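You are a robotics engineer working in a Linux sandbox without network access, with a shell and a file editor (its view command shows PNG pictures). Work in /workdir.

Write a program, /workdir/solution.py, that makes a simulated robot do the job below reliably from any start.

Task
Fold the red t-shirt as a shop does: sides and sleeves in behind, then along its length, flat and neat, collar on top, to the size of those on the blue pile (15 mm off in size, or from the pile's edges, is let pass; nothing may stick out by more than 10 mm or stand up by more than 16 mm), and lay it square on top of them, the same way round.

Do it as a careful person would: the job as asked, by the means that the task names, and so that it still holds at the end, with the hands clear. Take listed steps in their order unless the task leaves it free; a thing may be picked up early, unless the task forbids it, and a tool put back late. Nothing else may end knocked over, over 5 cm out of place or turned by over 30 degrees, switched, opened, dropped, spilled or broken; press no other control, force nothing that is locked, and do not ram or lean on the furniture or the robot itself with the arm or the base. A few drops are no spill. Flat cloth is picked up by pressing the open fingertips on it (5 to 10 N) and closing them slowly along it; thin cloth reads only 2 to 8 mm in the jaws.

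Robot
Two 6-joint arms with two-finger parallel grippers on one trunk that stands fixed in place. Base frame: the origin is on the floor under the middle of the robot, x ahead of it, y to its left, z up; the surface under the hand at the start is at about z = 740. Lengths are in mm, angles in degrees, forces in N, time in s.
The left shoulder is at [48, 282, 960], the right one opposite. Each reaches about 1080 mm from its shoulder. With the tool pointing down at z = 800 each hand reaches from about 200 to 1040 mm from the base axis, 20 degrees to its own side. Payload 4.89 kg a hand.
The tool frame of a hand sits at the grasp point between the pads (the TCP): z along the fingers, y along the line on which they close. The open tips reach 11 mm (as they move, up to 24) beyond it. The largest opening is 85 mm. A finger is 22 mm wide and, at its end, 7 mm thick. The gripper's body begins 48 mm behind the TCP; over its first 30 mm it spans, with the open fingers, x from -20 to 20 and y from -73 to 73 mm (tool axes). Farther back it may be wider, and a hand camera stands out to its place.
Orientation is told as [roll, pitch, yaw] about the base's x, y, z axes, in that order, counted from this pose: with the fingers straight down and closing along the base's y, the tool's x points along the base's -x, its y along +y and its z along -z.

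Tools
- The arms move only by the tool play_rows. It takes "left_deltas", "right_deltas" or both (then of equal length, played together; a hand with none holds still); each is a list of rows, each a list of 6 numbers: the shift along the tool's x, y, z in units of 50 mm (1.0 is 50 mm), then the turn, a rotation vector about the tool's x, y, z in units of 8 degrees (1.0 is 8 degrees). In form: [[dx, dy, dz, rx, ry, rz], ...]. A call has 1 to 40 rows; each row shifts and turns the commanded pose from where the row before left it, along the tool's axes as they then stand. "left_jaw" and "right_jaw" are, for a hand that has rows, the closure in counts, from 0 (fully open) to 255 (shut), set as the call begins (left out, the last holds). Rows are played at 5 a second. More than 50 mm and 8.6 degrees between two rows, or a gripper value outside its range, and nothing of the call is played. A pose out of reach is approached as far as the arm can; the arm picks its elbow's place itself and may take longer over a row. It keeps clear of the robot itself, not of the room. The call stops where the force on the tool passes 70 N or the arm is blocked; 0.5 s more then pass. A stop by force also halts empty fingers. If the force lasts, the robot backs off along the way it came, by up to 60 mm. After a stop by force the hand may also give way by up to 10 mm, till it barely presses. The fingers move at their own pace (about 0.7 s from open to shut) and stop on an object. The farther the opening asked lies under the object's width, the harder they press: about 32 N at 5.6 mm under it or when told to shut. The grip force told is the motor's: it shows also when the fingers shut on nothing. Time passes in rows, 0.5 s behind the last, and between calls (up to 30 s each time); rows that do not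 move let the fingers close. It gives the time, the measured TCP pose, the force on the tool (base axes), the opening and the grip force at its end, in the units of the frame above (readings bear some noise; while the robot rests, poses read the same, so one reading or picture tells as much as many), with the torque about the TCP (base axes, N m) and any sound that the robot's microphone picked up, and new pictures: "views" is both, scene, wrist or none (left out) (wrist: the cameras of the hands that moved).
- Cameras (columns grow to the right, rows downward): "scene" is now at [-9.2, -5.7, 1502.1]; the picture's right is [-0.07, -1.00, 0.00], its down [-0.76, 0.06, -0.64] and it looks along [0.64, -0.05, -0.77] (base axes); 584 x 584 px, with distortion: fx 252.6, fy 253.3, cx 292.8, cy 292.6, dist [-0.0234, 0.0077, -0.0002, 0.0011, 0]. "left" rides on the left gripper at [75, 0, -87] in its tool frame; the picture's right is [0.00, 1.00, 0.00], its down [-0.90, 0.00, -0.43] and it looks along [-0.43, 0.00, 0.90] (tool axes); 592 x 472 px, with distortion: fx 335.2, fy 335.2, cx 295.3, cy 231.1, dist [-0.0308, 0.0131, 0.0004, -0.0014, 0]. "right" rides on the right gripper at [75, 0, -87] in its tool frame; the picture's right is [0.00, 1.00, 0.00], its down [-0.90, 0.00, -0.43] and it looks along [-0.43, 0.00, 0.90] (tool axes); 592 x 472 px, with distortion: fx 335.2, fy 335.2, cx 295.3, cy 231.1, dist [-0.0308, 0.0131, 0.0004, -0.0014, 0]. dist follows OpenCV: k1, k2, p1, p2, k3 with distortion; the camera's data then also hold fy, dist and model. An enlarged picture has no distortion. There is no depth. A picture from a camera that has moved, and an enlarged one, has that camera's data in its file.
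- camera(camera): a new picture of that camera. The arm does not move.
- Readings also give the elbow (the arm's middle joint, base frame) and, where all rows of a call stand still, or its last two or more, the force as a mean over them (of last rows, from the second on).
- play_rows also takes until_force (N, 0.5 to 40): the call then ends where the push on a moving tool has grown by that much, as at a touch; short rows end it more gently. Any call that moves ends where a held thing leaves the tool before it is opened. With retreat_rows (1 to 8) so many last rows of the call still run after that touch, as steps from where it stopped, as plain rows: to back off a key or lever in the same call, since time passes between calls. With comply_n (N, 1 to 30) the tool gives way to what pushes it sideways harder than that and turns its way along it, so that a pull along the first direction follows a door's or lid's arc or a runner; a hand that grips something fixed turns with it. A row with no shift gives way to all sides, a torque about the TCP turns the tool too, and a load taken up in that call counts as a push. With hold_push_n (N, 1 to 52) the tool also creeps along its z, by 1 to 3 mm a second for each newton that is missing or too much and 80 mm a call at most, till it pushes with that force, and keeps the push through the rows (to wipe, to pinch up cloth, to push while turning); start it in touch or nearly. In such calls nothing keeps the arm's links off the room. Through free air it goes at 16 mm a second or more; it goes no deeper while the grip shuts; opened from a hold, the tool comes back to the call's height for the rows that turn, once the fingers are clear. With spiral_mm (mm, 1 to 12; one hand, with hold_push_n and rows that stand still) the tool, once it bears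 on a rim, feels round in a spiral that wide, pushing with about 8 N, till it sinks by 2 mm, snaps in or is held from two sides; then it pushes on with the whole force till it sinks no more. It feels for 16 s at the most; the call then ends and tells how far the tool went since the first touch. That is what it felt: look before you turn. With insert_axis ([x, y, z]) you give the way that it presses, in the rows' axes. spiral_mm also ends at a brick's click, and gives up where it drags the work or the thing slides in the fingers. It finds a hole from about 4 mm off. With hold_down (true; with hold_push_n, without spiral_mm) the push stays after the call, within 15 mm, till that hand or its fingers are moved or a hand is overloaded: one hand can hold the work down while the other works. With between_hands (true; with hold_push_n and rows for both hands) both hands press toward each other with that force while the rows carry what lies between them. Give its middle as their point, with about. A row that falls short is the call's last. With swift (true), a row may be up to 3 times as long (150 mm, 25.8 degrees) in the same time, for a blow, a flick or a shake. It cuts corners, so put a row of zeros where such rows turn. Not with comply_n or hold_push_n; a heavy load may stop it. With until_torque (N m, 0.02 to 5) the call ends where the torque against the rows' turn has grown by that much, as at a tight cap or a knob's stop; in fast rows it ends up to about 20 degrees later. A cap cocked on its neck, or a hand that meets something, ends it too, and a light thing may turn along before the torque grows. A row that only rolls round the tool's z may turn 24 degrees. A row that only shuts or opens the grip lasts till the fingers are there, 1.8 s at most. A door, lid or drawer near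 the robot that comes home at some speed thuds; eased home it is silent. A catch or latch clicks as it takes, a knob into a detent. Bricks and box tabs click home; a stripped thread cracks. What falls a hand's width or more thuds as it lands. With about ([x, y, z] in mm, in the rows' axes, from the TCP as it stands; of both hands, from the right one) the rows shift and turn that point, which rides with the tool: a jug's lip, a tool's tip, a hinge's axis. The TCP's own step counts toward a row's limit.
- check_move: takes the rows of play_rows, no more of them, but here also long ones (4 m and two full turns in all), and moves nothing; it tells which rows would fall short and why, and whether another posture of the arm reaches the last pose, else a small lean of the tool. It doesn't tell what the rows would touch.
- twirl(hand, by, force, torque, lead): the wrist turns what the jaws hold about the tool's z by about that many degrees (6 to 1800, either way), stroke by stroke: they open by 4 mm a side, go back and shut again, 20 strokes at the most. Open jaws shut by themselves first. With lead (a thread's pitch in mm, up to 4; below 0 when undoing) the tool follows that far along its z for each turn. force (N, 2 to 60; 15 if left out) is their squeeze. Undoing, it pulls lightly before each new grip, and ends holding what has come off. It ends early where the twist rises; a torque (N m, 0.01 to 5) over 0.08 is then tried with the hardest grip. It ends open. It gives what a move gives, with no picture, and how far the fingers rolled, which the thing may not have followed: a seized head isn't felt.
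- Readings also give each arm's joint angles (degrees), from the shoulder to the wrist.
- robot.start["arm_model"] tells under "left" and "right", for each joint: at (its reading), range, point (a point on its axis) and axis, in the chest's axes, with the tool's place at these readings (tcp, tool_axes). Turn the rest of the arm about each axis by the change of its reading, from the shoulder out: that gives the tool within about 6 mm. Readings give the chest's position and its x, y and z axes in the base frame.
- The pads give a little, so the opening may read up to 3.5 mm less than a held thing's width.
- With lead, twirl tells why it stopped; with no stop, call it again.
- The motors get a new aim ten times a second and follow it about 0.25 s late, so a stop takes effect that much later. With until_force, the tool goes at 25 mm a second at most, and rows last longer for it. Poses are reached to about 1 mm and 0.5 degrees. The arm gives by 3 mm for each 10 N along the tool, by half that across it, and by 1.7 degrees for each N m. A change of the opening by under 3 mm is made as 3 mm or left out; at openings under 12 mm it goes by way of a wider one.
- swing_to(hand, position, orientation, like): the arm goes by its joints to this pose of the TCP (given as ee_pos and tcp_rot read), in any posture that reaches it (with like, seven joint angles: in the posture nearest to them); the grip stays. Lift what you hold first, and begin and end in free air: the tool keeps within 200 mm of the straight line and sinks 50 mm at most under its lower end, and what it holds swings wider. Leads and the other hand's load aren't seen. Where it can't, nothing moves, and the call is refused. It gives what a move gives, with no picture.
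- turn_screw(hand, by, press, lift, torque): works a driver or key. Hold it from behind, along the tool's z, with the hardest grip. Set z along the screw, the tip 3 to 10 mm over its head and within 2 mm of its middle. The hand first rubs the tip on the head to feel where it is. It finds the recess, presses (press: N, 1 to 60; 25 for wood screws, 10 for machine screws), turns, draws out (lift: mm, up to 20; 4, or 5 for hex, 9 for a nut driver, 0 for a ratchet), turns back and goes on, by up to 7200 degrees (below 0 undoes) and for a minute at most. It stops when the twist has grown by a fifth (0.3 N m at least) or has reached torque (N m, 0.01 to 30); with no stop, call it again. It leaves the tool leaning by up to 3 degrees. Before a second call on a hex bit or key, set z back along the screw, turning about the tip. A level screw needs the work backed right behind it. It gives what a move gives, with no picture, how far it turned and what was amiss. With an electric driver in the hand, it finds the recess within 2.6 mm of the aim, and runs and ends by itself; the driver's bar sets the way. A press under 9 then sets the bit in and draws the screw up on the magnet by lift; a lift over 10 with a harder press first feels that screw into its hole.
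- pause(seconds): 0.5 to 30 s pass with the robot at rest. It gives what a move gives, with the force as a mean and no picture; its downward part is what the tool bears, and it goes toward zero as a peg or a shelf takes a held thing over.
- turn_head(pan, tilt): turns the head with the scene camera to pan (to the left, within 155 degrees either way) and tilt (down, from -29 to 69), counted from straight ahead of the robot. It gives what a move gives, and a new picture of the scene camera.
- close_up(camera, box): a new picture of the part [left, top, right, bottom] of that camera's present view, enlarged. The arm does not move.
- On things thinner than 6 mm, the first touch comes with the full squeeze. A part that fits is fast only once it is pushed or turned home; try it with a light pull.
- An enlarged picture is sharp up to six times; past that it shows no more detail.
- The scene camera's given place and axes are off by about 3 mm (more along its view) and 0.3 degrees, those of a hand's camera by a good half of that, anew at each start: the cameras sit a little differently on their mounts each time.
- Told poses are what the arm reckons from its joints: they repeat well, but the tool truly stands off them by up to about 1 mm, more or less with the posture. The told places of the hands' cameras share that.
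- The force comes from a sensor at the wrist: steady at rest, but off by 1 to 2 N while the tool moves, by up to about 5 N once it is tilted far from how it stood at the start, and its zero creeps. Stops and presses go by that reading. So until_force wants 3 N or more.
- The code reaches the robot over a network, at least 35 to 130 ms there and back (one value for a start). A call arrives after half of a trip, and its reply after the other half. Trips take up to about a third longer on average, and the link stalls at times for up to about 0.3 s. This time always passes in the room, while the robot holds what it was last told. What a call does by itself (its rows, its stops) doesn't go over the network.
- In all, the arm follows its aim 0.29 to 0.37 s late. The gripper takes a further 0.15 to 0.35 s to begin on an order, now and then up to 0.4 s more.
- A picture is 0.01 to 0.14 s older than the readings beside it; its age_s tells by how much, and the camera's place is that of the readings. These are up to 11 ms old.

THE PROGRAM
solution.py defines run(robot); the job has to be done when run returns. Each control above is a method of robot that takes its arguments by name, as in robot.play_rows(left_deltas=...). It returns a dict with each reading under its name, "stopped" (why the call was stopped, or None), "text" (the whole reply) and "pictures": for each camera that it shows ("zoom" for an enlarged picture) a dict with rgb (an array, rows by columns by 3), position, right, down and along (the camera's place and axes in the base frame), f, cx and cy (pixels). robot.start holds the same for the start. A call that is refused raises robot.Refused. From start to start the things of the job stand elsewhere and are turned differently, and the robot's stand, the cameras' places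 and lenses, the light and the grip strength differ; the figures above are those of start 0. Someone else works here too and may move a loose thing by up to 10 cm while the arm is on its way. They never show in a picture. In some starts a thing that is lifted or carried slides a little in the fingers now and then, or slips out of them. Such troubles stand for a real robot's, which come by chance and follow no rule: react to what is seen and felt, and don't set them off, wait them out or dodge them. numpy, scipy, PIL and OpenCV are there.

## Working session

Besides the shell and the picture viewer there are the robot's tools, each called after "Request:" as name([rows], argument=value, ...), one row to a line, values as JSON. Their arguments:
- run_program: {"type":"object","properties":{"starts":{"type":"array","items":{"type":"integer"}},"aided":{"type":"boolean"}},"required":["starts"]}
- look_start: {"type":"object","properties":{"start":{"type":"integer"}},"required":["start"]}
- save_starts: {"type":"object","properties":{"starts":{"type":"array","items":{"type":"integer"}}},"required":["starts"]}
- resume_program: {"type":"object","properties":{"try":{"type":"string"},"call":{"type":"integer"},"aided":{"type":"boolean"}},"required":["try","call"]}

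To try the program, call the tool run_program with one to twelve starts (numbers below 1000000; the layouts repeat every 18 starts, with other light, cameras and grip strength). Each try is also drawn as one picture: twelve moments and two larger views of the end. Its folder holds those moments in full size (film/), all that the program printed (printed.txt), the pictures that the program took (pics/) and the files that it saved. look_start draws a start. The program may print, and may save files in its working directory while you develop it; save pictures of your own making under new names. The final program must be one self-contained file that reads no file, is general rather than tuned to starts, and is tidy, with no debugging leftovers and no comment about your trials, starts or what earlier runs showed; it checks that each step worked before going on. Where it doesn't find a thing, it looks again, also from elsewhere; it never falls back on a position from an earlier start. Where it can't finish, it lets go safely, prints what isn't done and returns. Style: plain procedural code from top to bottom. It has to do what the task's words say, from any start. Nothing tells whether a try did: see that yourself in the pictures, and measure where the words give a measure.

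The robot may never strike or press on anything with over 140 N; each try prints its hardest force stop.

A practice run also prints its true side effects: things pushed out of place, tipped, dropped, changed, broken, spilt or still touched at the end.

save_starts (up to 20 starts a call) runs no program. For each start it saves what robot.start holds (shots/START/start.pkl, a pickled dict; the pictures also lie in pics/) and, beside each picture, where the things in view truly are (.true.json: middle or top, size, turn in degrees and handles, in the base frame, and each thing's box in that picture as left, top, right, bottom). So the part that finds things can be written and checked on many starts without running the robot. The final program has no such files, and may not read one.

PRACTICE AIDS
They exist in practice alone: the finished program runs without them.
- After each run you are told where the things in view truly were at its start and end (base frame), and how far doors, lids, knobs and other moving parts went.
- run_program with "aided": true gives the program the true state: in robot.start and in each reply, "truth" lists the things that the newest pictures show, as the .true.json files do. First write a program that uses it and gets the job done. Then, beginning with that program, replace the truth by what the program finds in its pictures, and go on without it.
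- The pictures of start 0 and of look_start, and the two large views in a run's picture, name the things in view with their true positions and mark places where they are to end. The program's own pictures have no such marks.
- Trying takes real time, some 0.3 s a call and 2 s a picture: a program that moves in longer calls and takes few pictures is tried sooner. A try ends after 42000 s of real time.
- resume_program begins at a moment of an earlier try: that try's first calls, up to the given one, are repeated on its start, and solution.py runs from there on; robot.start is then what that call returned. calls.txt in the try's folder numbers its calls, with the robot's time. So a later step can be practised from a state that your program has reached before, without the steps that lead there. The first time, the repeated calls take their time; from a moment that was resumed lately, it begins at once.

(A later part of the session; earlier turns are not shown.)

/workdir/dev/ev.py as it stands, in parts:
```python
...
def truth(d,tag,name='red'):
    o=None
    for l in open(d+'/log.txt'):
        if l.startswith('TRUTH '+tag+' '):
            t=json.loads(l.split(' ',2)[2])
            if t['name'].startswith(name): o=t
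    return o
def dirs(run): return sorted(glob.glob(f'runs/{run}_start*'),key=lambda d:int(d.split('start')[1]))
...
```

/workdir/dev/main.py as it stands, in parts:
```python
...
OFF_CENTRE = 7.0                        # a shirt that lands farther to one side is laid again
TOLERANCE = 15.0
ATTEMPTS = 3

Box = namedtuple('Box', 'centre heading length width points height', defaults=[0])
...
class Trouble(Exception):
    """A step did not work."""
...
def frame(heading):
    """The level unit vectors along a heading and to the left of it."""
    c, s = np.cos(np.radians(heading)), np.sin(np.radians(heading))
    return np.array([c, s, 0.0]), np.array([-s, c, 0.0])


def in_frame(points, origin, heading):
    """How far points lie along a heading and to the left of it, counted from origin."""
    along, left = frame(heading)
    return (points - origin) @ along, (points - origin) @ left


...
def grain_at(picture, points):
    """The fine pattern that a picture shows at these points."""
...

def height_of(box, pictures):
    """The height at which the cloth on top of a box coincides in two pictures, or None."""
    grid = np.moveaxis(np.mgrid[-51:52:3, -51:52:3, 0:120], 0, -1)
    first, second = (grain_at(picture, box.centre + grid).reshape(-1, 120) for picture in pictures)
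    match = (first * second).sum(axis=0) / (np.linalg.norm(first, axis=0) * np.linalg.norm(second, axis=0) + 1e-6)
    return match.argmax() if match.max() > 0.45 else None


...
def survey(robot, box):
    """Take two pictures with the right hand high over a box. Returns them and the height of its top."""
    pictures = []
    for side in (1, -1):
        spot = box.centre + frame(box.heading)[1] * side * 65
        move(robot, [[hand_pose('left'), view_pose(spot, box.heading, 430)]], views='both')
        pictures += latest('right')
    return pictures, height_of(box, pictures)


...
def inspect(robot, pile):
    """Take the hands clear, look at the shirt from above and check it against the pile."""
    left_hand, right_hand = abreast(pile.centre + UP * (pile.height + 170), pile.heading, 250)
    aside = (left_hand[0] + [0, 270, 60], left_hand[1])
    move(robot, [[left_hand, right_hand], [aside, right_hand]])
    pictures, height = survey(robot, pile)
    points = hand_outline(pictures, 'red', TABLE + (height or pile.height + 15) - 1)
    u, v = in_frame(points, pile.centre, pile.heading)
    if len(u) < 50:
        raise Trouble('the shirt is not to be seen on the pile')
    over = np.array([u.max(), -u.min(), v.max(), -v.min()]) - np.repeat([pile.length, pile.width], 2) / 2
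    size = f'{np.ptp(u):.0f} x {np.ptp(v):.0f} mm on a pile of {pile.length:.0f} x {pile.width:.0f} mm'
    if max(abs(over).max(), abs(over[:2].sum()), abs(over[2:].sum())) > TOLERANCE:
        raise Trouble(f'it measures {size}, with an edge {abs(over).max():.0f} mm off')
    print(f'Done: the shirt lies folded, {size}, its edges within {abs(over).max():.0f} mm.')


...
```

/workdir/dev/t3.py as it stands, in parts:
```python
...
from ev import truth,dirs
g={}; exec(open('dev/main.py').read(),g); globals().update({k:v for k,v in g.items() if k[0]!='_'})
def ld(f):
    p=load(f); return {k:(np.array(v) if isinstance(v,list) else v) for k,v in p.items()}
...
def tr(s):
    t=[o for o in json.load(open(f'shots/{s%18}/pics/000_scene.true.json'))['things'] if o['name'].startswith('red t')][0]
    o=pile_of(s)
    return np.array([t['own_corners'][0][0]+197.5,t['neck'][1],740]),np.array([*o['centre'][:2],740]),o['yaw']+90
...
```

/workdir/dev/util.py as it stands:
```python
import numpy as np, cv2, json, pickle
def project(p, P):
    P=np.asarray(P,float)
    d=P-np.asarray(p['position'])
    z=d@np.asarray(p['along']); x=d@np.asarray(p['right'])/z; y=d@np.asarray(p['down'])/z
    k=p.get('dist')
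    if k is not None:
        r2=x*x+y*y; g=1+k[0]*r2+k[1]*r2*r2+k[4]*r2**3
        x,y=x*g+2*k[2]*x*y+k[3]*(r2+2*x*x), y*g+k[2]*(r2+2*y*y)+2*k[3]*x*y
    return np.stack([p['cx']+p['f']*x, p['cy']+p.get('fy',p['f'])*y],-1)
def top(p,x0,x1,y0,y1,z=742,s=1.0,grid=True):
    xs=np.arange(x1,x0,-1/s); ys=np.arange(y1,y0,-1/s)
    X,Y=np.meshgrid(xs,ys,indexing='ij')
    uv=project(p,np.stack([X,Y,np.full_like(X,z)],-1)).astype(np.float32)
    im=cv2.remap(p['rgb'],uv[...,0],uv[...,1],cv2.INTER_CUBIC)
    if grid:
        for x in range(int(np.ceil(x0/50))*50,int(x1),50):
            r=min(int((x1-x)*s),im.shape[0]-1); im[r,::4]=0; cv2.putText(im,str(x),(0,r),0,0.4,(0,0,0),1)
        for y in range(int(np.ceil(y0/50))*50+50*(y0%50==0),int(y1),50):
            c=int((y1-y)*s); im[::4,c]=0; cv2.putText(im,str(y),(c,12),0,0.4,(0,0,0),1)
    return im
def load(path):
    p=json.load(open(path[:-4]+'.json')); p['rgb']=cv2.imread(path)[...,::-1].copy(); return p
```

```bash
cd /workdir && python3 dev/ev2.py 017 && cmp solution.py runs/017_start223/solution.py && echo "solution.py is the program that ran"
```

```text
212 over: collar  11.5 fold  -3.5 left   7.4 right   0.3 | size 207 x 188 | minrect 207 x 187 ang 1.0 | med 23 p99 45 max 48
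213 over: collar   6.5 fold  -5.7 left  -4.1 right  -0.1 | size 200 x 176 | minrect 199 x 176 ang 0.8 | med 18 p99 42 max 47
214 over: collar   4.2 fold  -5.3 left   1.5 right  -1.2 | size 198 x 180 | minrect 197 x 181 ang 0.4 | med 15 p99 39 max 47
215 over: collar   2.9 fold   3.6 left   3.9 right   0.3 | size 206 x 184 | minrect 206 x 183 ang 0.7 | med 23 p99 31 max 48
216 over: collar   3.2 fold   4.3 left   6.2 right  -4.4 | size 206 x 182 | minrect 206 x 180 ang 1.7 | med 20 p99 29 max 41
217 over: collar   3.9 fold   3.8 left  -3.1 right   3.3 | size 207 x 180 | minrect 207 x 180 ang -0.1 | med 23 p99 31 max 32
218 over: collar   4.9 fold  -0.7 left  -0.3 right   6.4 | size 203 x 186 | minrect 204 x 185 ang -1.9 | med 23 p99 46 max 48
219 over: collar   1.6 fold   4.8 left   0.3 right  10.2 | size 205 x 190 | minrect 204 x 189 ang -3.0 | med 22 p99 34 max 48
220 over: collar   1.6 fold  10.2 left   7.1 right   2.0 | size 211 x 189 | minrect 208 x 187 ang 3.2 | med 22 p99 48 max 48
221 over: collar  -0.9 fold  13.7 left  -4.5 right   1.7 | size 212 x 177 | minrect 212 x 177 ang -0.4 | med 19 p99 47 max 48
222 over: collar   4.8 fold   4.0 left   4.0 right   4.4 | size 208 x 188 | minrect 208 x 188 ang 0.2 | med 21 p99 27 max 32
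223 over: collar   3.5 fold   8.5 left  -5.0 right   4.0 | size 211 x 179 | minrect 211 x 179 ang 0.2 | med 26 p99 47 max 48
solution.py is the program that ran
```

View /workdir/dev/top_017.png

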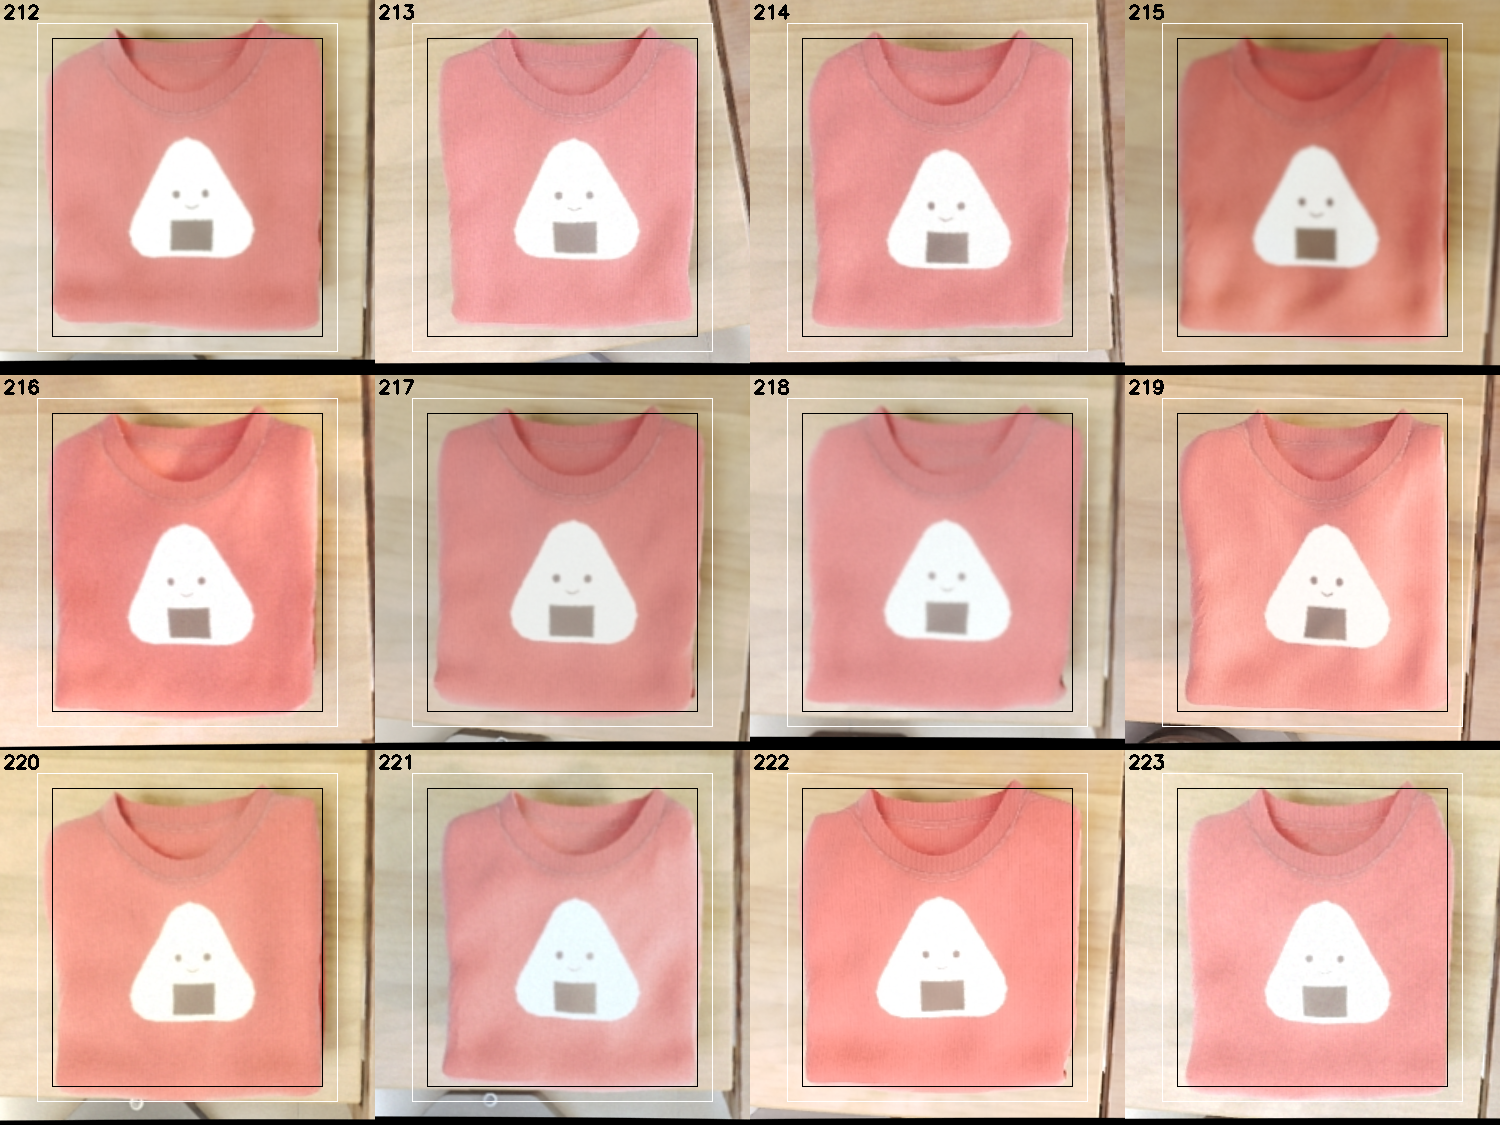

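View /workdir/dev/h_017.png

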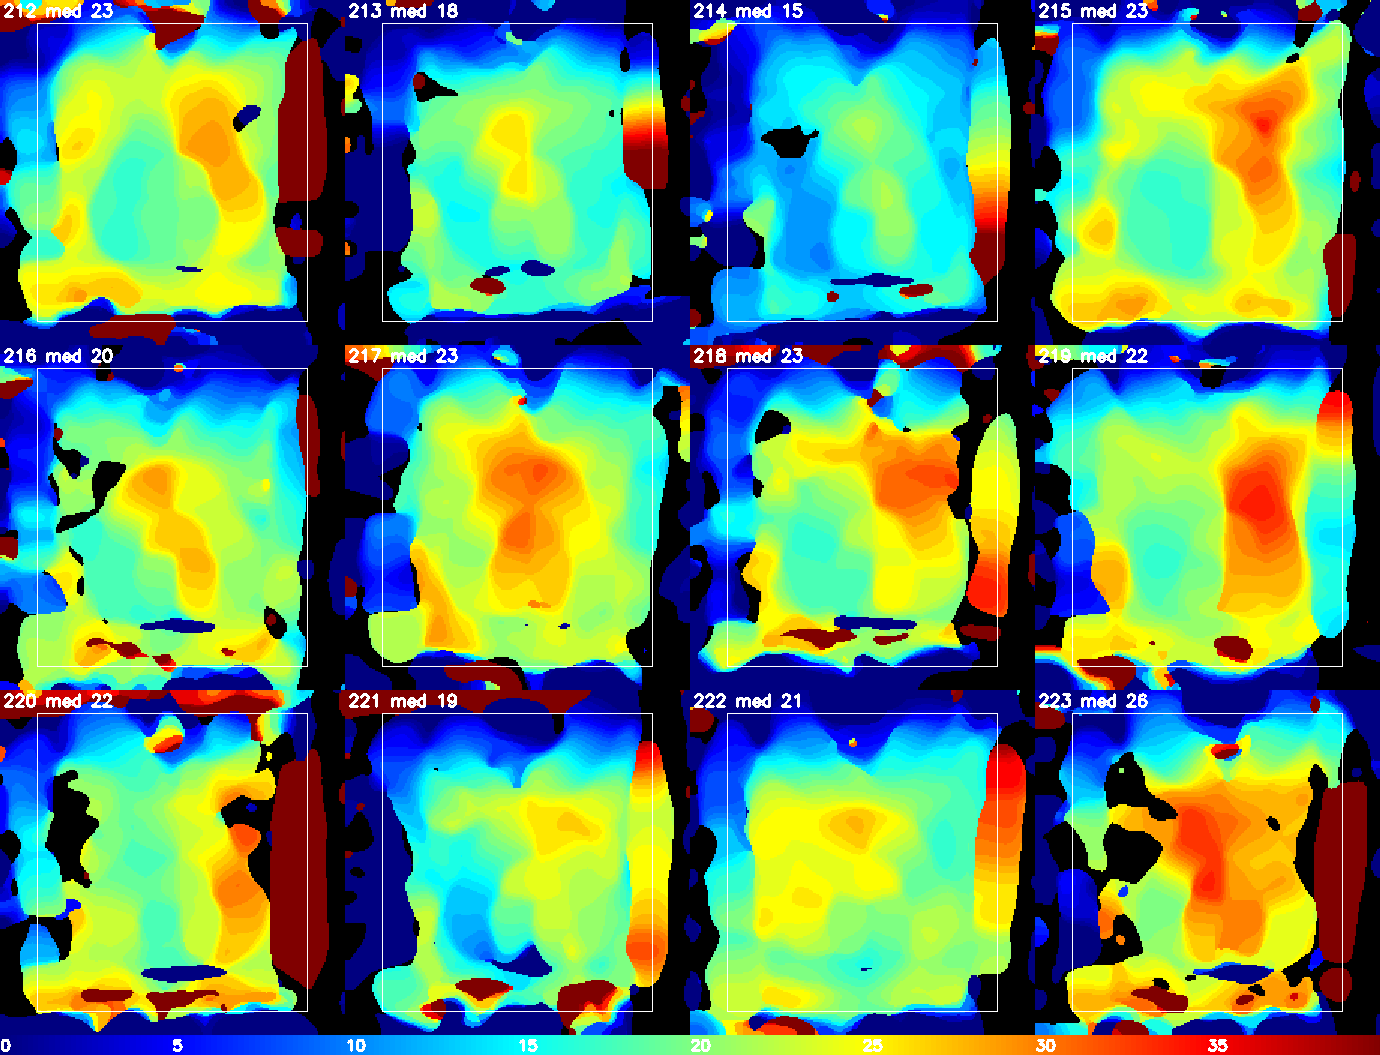

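```bash
cd /workdir && cat > dev/t30.py <<'EOF'
import os,time
from t3 import *
def hat(centre,pictures,reach):
    grid = np.moveaxis(np.mgrid[-reach:reach+1:reach/17, -reach:reach+1:reach/17, 0:120], 0, -1)
    first, second = (grain_at(picture, centre + grid).reshape(-1, 120) for picture in pictures)
    match = (first * second).sum(axis=0) / (np.linalg.norm(first, axis=0) * np.linalg.norm(second, axis=0) + 1e-6)
    return match.argmax() if match.max() > 0.45 else None
for run in sys.argv[1:]:
  for d in dirs(run):
    s=int(d.split('start')[1]); C,P,psi=tr(s); top=''
    if run=='016':
        t=truth(d,'survey4')
        if not t: continue
        top='true top %d'%(t['top_z']-781)
    ps=[ld(f) for f in sorted(glob.glob(f'{d}/pics/*_right.png'))[-2:]]
    A,B=frame(psi); t0=time.time()
    H=[hat(P+A*a+B*b,ps,20) for a in (30,-5,-40) for b in (40,0,-40)]
    h=[x-41 for x in H if x]
    print(run,s,[x and int(x-41) for x in H],'whole',hat(P,ps,51)-41,'max-med %.0f'%(max(h)-np.median(h)),top,'%.1fs'%(time.time()-t0))
EOF
python3 dev/t30.py 015 016 017
```

```text
015 200 [20, 21, 20, 15, 18, 20, 14, 16, 22] whole 18 max-med 2  1.8s
015 201 [24, 34, 33, 23, 31, 29, 21, 28, 27] whole 28 max-med 6  1.8s
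015 202 [22, 27, 30, 20, 25, 30, 17, 24, 27] whole 26 max-med 5  1.8s
015 203 [22, 28, 26, 21, 26, 24, 18, 23, 22] whole 23 max-med 5  1.7s
015 204 [22, 24, 26, 19, 20, 24, 19, 19, 22] whole 21 max-med 4  1.7s
015 205 [20, 22, 26, 19, 19, 25, 21, 19, 23] whole 21 max-med 5  1.7s
015 206 [24, 23, 22, 21, 20, 23, 19, 19, 24] whole 21 max-med 2  1.8s
015 207 [20, 22, 24, 19, 19, 22, 18, 15, 21] whole 20 max-med 4  1.7s
015 208 [22, 20, 20, 21, 20, 19, 22, 19, 22] whole 20 max-med 2  1.8s
015 209 [16, 22, 24, 15, 18, 24, 16, 18, 22] whole 19 max-med 6  1.8s
015 210 [25, 31, 28, 23, 28, 26, 20, 25, 26] whole 26 max-med 5  1.7s
015 211 [18, 21, 28, 17, 19, 29, 16, 18, 26] whole 22 max-med 10  1.7s
016 201 [26, 26, 26, 22, 24, 26, 20, 24, 25] whole 24 max-med 1 true top 28 1.7s
016 203 [20, 21, 20, 17, 19, 20, 16, 17, 19] whole 18 max-med 2 true top 28 1.8s
016 205 [19, 25, 26, 18, 21, 25, 17, 19, 24] whole 21 max-med 5 true top 29 1.7s
016 206 [23, 26, 23, 21, 24, 22, 20, 21, 24] whole 22 max-med 3 true top 31 1.6s
016 207 [37, 22, 12, 24, 21, -1, 18, -4, -1] whole 22 max-med 19 true top 38 1.5s
016 208 [21, 23, 23, 17, 20, 23, 16, 19, 21] whole 20 max-med 2 true top 28 1.4s
016 209 [19, 20, 22, 16, 17, 23, 16, 16, 20] whole 18 max-med 4 true top 29 1.4s
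016 210 [35, 32, 33, 26, 30, 28, 22, 25, 26] whole 27 max-med 7 true top 40 1.6s
016 211 [16, 22, 26, 15, 20, 26, 15, 18, 24] whole 19 max-med 6 true top 31 1.7s
017 212 [18, 23, 29, 17, 20, 28, 17, 19, 26] whole 21 max-med 9  1.7s
017 213 [21, 25, 19, 17, 23, 18, 16, 20, 20] whole 20 max-med 5  1.6s
017 214 [17, 20, 18, 12, 19, 17, 11, 16, 18] whole 17 max-med 3  1.6s
017 215 [21, 24, 29, 18, 21, 30, 18, 21, 27] whole 22 max-med 9  1.6s
017 216 [27, 26, 22, 22, 26, 22, 18, 23, 22] whole 23 max-med 5  1.3s
017 217 [25, 30, 29, 22, 29, 26, 22, 28, 26] whole 26 max-med 4  1.3s
017 218 [24, 24, 31, 17, 22, 28, 18, 20, 25] whole 23 max-med 7  1.5s
017 219 [22, 23, 33, 18, 22, 32, 17, 21, 28] whole 24 max-med 11  1.5s
017 220 [19, 21, 24, 19, 20, 28, 22, 20, 28] whole 22 max-med 7  1.6s
017 221 [20, 22, 26, 14, 20, 23, 12, 18, 22] whole 20 max-med 6  1.5s
017 222 [24, 26, 23, 25, 25, 20, 25, 21, 21] whole 22 max-med 2  1.5s
017 223 [26, 33, 29, 22, 31, 28, 20, 28, 28] whole 28 max-med 5  1.6s
```

```bash
cd /workdir && cp dev/main.py dev/main_017.py && python3 - <<'EOF'
s=open('dev/main.py').read()
def rep(a,b):
    global s
    assert s.count(a)==1,a
    s=s.replace(a,b)
rep('''def height_of(box, pictures):
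    """The height at which the cloth on top of a box coincides in two pictures, or None."""
    grid = np.moveaxis(np.mgrid[-51:52:3, -51:52:3, 0:120], 0, -1)
    first, second = (grain_at(picture, box.centre + grid).reshape(-1, 120) for picture in pictures)
''','''def height_of(spot, pictures, reach=51):
    """The height at which the cloth within reach of a spot on the table coincides in two pictures, or None."""
    across = slice(-reach, reach + 1, reach / 17)
    grid = np.moveaxis(np.mgrid[across, across, 0:120], 0, -1)
    first, second = (grain_at(picture, spot + grid).reshape(-1, 120) for picture in pictures)
''')
rep("return pictures, height_of(box, pictures)","return pictures, height_of(box.centre, pictures)")
rep("TOLERANCE = 15.0\n","TOLERANCE = 15.0                        # let pass in size and from the pile's edges\nHUMP = 16.0                             # let pass over the rest of the shirt's top\n")
rep('''    u, v = in_frame(points, pile.centre, pile.heading)
    if len(u) < 50:
        raise Trouble('the shirt is not to be seen on the pile')
''','''    u, v = in_frame(points, pile.centre, pile.heading)
    along, left = frame(pile.heading)
    spots = [pile.centre + along * ahead + left * side for ahead in (-40, -5, 30) for side in (-40, 0, 40)]
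    tops = [top for top in (height_of(spot, pictures, 20) for spot in spots) if top]
    if len(u) < 50 or not tops:
        raise Trouble('the shirt is not to be seen on the pile')
''')
rep('''    print(f'Done: the shirt lies folded, {size}, its edges within {abs(over).max():.0f} mm.')
''','''    hump = max(tops) - np.median(tops)
    if hump > HUMP:
        raise Trouble(f'part of it stands up by {hump:.0f} mm')
    print(f'Done: the shirt lies folded, {size}, edges within {abs(over).max():.0f} mm, flat within {hump:.0f} mm.')
''')
open('dev/main.py','w').write(s)
EOF
cat dev/vf.py; awk 'length>120' dev/main.py; sed -n '/^def inspect/,$p' dev/main.py
cat > dev/t31.py <<'EOF'
# replay the final inspection and the pile height on saved pictures, old against new
import os
from t3 import *
old={}; exec(open('dev/main_017.py').read(),old)
for d in dirs('017')+['runs/016_start207','runs/016_start210']:
    s=int(d.split('start')[1]); C,P,psi=tr(s); fs=sorted(glob.glob(f'{d}/pics/*_right.png'))
    pile=Box(P,psi,199,180,None,41); sv=[ld(f) for f in fs[1:3]]; ps=[ld(f) for f in fs[-2:]]
    assert old['height_of'](pile,sv)==height_of(P,sv)
    g['move']=lambda *a,**k:None; g['survey']=lambda r,b:(ps,height_of(b.centre,ps))
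    print(s,end=' ')
    try: g['inspect'](None,pile)
    except Trouble as e: print('Trouble',e)
EOF
python3 dev/t31.py
```

```text
_height_of = height_of
def height_of(box, pictures):
    return 36 if box.height == 0 else 57
def inspect(robot, pile):
    """Take the hands clear, look at the shirt from above and check it against the pile."""
    left_hand, right_hand = abreast(pile.centre + UP * (pile.height + 170), pile.heading, 250)
    aside = (left_hand[0] + [0, 270, 60], left_hand[1])
    move(robot, [[left_hand, right_hand], [aside, right_hand]])
    pictures, height = survey(robot, pile)
    points = hand_outline(pictures, 'red', TABLE + (height or pile.height + 15) - 1)
    u, v = in_frame(points, pile.centre, pile.heading)
    along, left = frame(pile.heading)
    spots = [pile.centre + along * ahead + left * side for ahead in (-40, -5, 30) for side in (-40, 0, 40)]
    tops = [top for top in (height_of(spot, pictures, 20) for spot in spots) if top]
    if len(u) < 50 or not tops:
        raise Trouble('the shirt is not to be seen on the pile')
    over = np.array([u.max(), -u.min(), v.max(), -v.min()]) - np.repeat([pile.length, pile.width], 2) / 2
    size = f'{np.ptp(u):.0f} x {np.ptp(v):.0f} mm on a pile of {pile.length:.0f} x {pile.width:.0f} mm'
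    if max(abs(over).max(), abs(over[:2].sum()), abs(over[2:].sum())) > TOLERANCE:
        raise Trouble(f'it measures {size}, with an edge {abs(over).max():.0f} mm off')
    hump = max(tops) - np.median(tops)
    if hump > HUMP:
        raise Trouble(f'part of it stands up by {hump:.0f} mm')
    print(f'Done: the shirt lies folded, {size}, edges within {abs(over).max():.0f} mm, flat within {hump:.0f} mm.')


def run(robot):
    reading.update(robot.start)
    try:
        shirt = find(robot, 'red')
        pile, seen = measure_pile(robot)
        strip = fold_sides(robot, shirt, pile.width - SPREAD)
        pile = fold_onto_pile(robot, strip, pile, seen)
        pat_flat(robot, pile)
        inspect(robot, pile)
    except (Trouble, robot.Refused) as trouble:
        let_go(robot)
        print(f'Not done: the shirt does not lie folded square on the pile ({trouble}).')
212 Done: the shirt lies folded, 204 x 187 mm on a pile of 199 x 180 mm, edges within 10 mm, flat within 9 mm.
213 Done: the shirt lies folded, 198 x 175 mm on a pile of 199 x 180 mm, edges within 7 mm, flat within 5 mm.
214 Done: the shirt lies folded, 197 x 180 mm on a pile of 199 x 180 mm, edges within 6 mm, flat within 3 mm.
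215 Done: the shirt lies folded, 202 x 183 mm on a pile of 199 x 180 mm, edges within 3 mm, flat within 9 mm.
216 Done: the shirt lies folded, 203 x 181 mm on a pile of 199 x 180 mm, edges within 6 mm, flat within 5 mm.
217 Done: the shirt lies folded, 201 x 179 mm on a pile of 199 x 180 mm, edges within 4 mm, flat within 4 mm.
218 Done: the shirt lies folded, 199 x 185 mm on a pile of 199 x 180 mm, edges within 6 mm, flat within 7 mm.
219 Done: the shirt lies folded, 201 x 186 mm on a pile of 199 x 180 mm, edges within 7 mm, flat within 11 mm.
220 Done: the shirt lies folded, 207 x 188 mm on a pile of 199 x 180 mm, edges within 9 mm, flat within 7 mm.
221 Done: the shirt lies folded, 210 x 177 mm on a pile of 199 x 180 mm, edges within 12 mm, flat within 6 mm.
222 Done: the shirt lies folded, 204 x 187 mm on a pile of 199 x 180 mm, edges within 4 mm, flat within 2 mm.
223 Done: the shirt lies folded, 204 x 176 mm on a pile of 199 x 180 mm, edges within 6 mm, flat within 5 mm.
207 Trouble it measures 202 x 293 mm on a pile of 199 x 180 mm, with an edge 184 mm off
210 Done: the shirt lies folded, 199 x 177 mm on a pile of 199 x 180 mm, edges within 6 mm, flat within 7 mm.
```

```bash
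cd /workdir && sed -i 's/ mm, flat within {hump:.0f} mm\./ mm, hump {hump:.0f} mm./' dev/main.py && cp dev/main.py solution.py && python3 -c "import ast;ast.parse(open('solution.py').read())" && grep -n "Done:" solution.py && grep -n -i -E "truth|open\(|imwrite|debug|trial|start [0-9]" solution.py
```

```text
582:    print(f'Done: the shirt lies folded, {size}, edges within {abs(over).max():.0f} mm, hump {hump:.0f} mm.')
```

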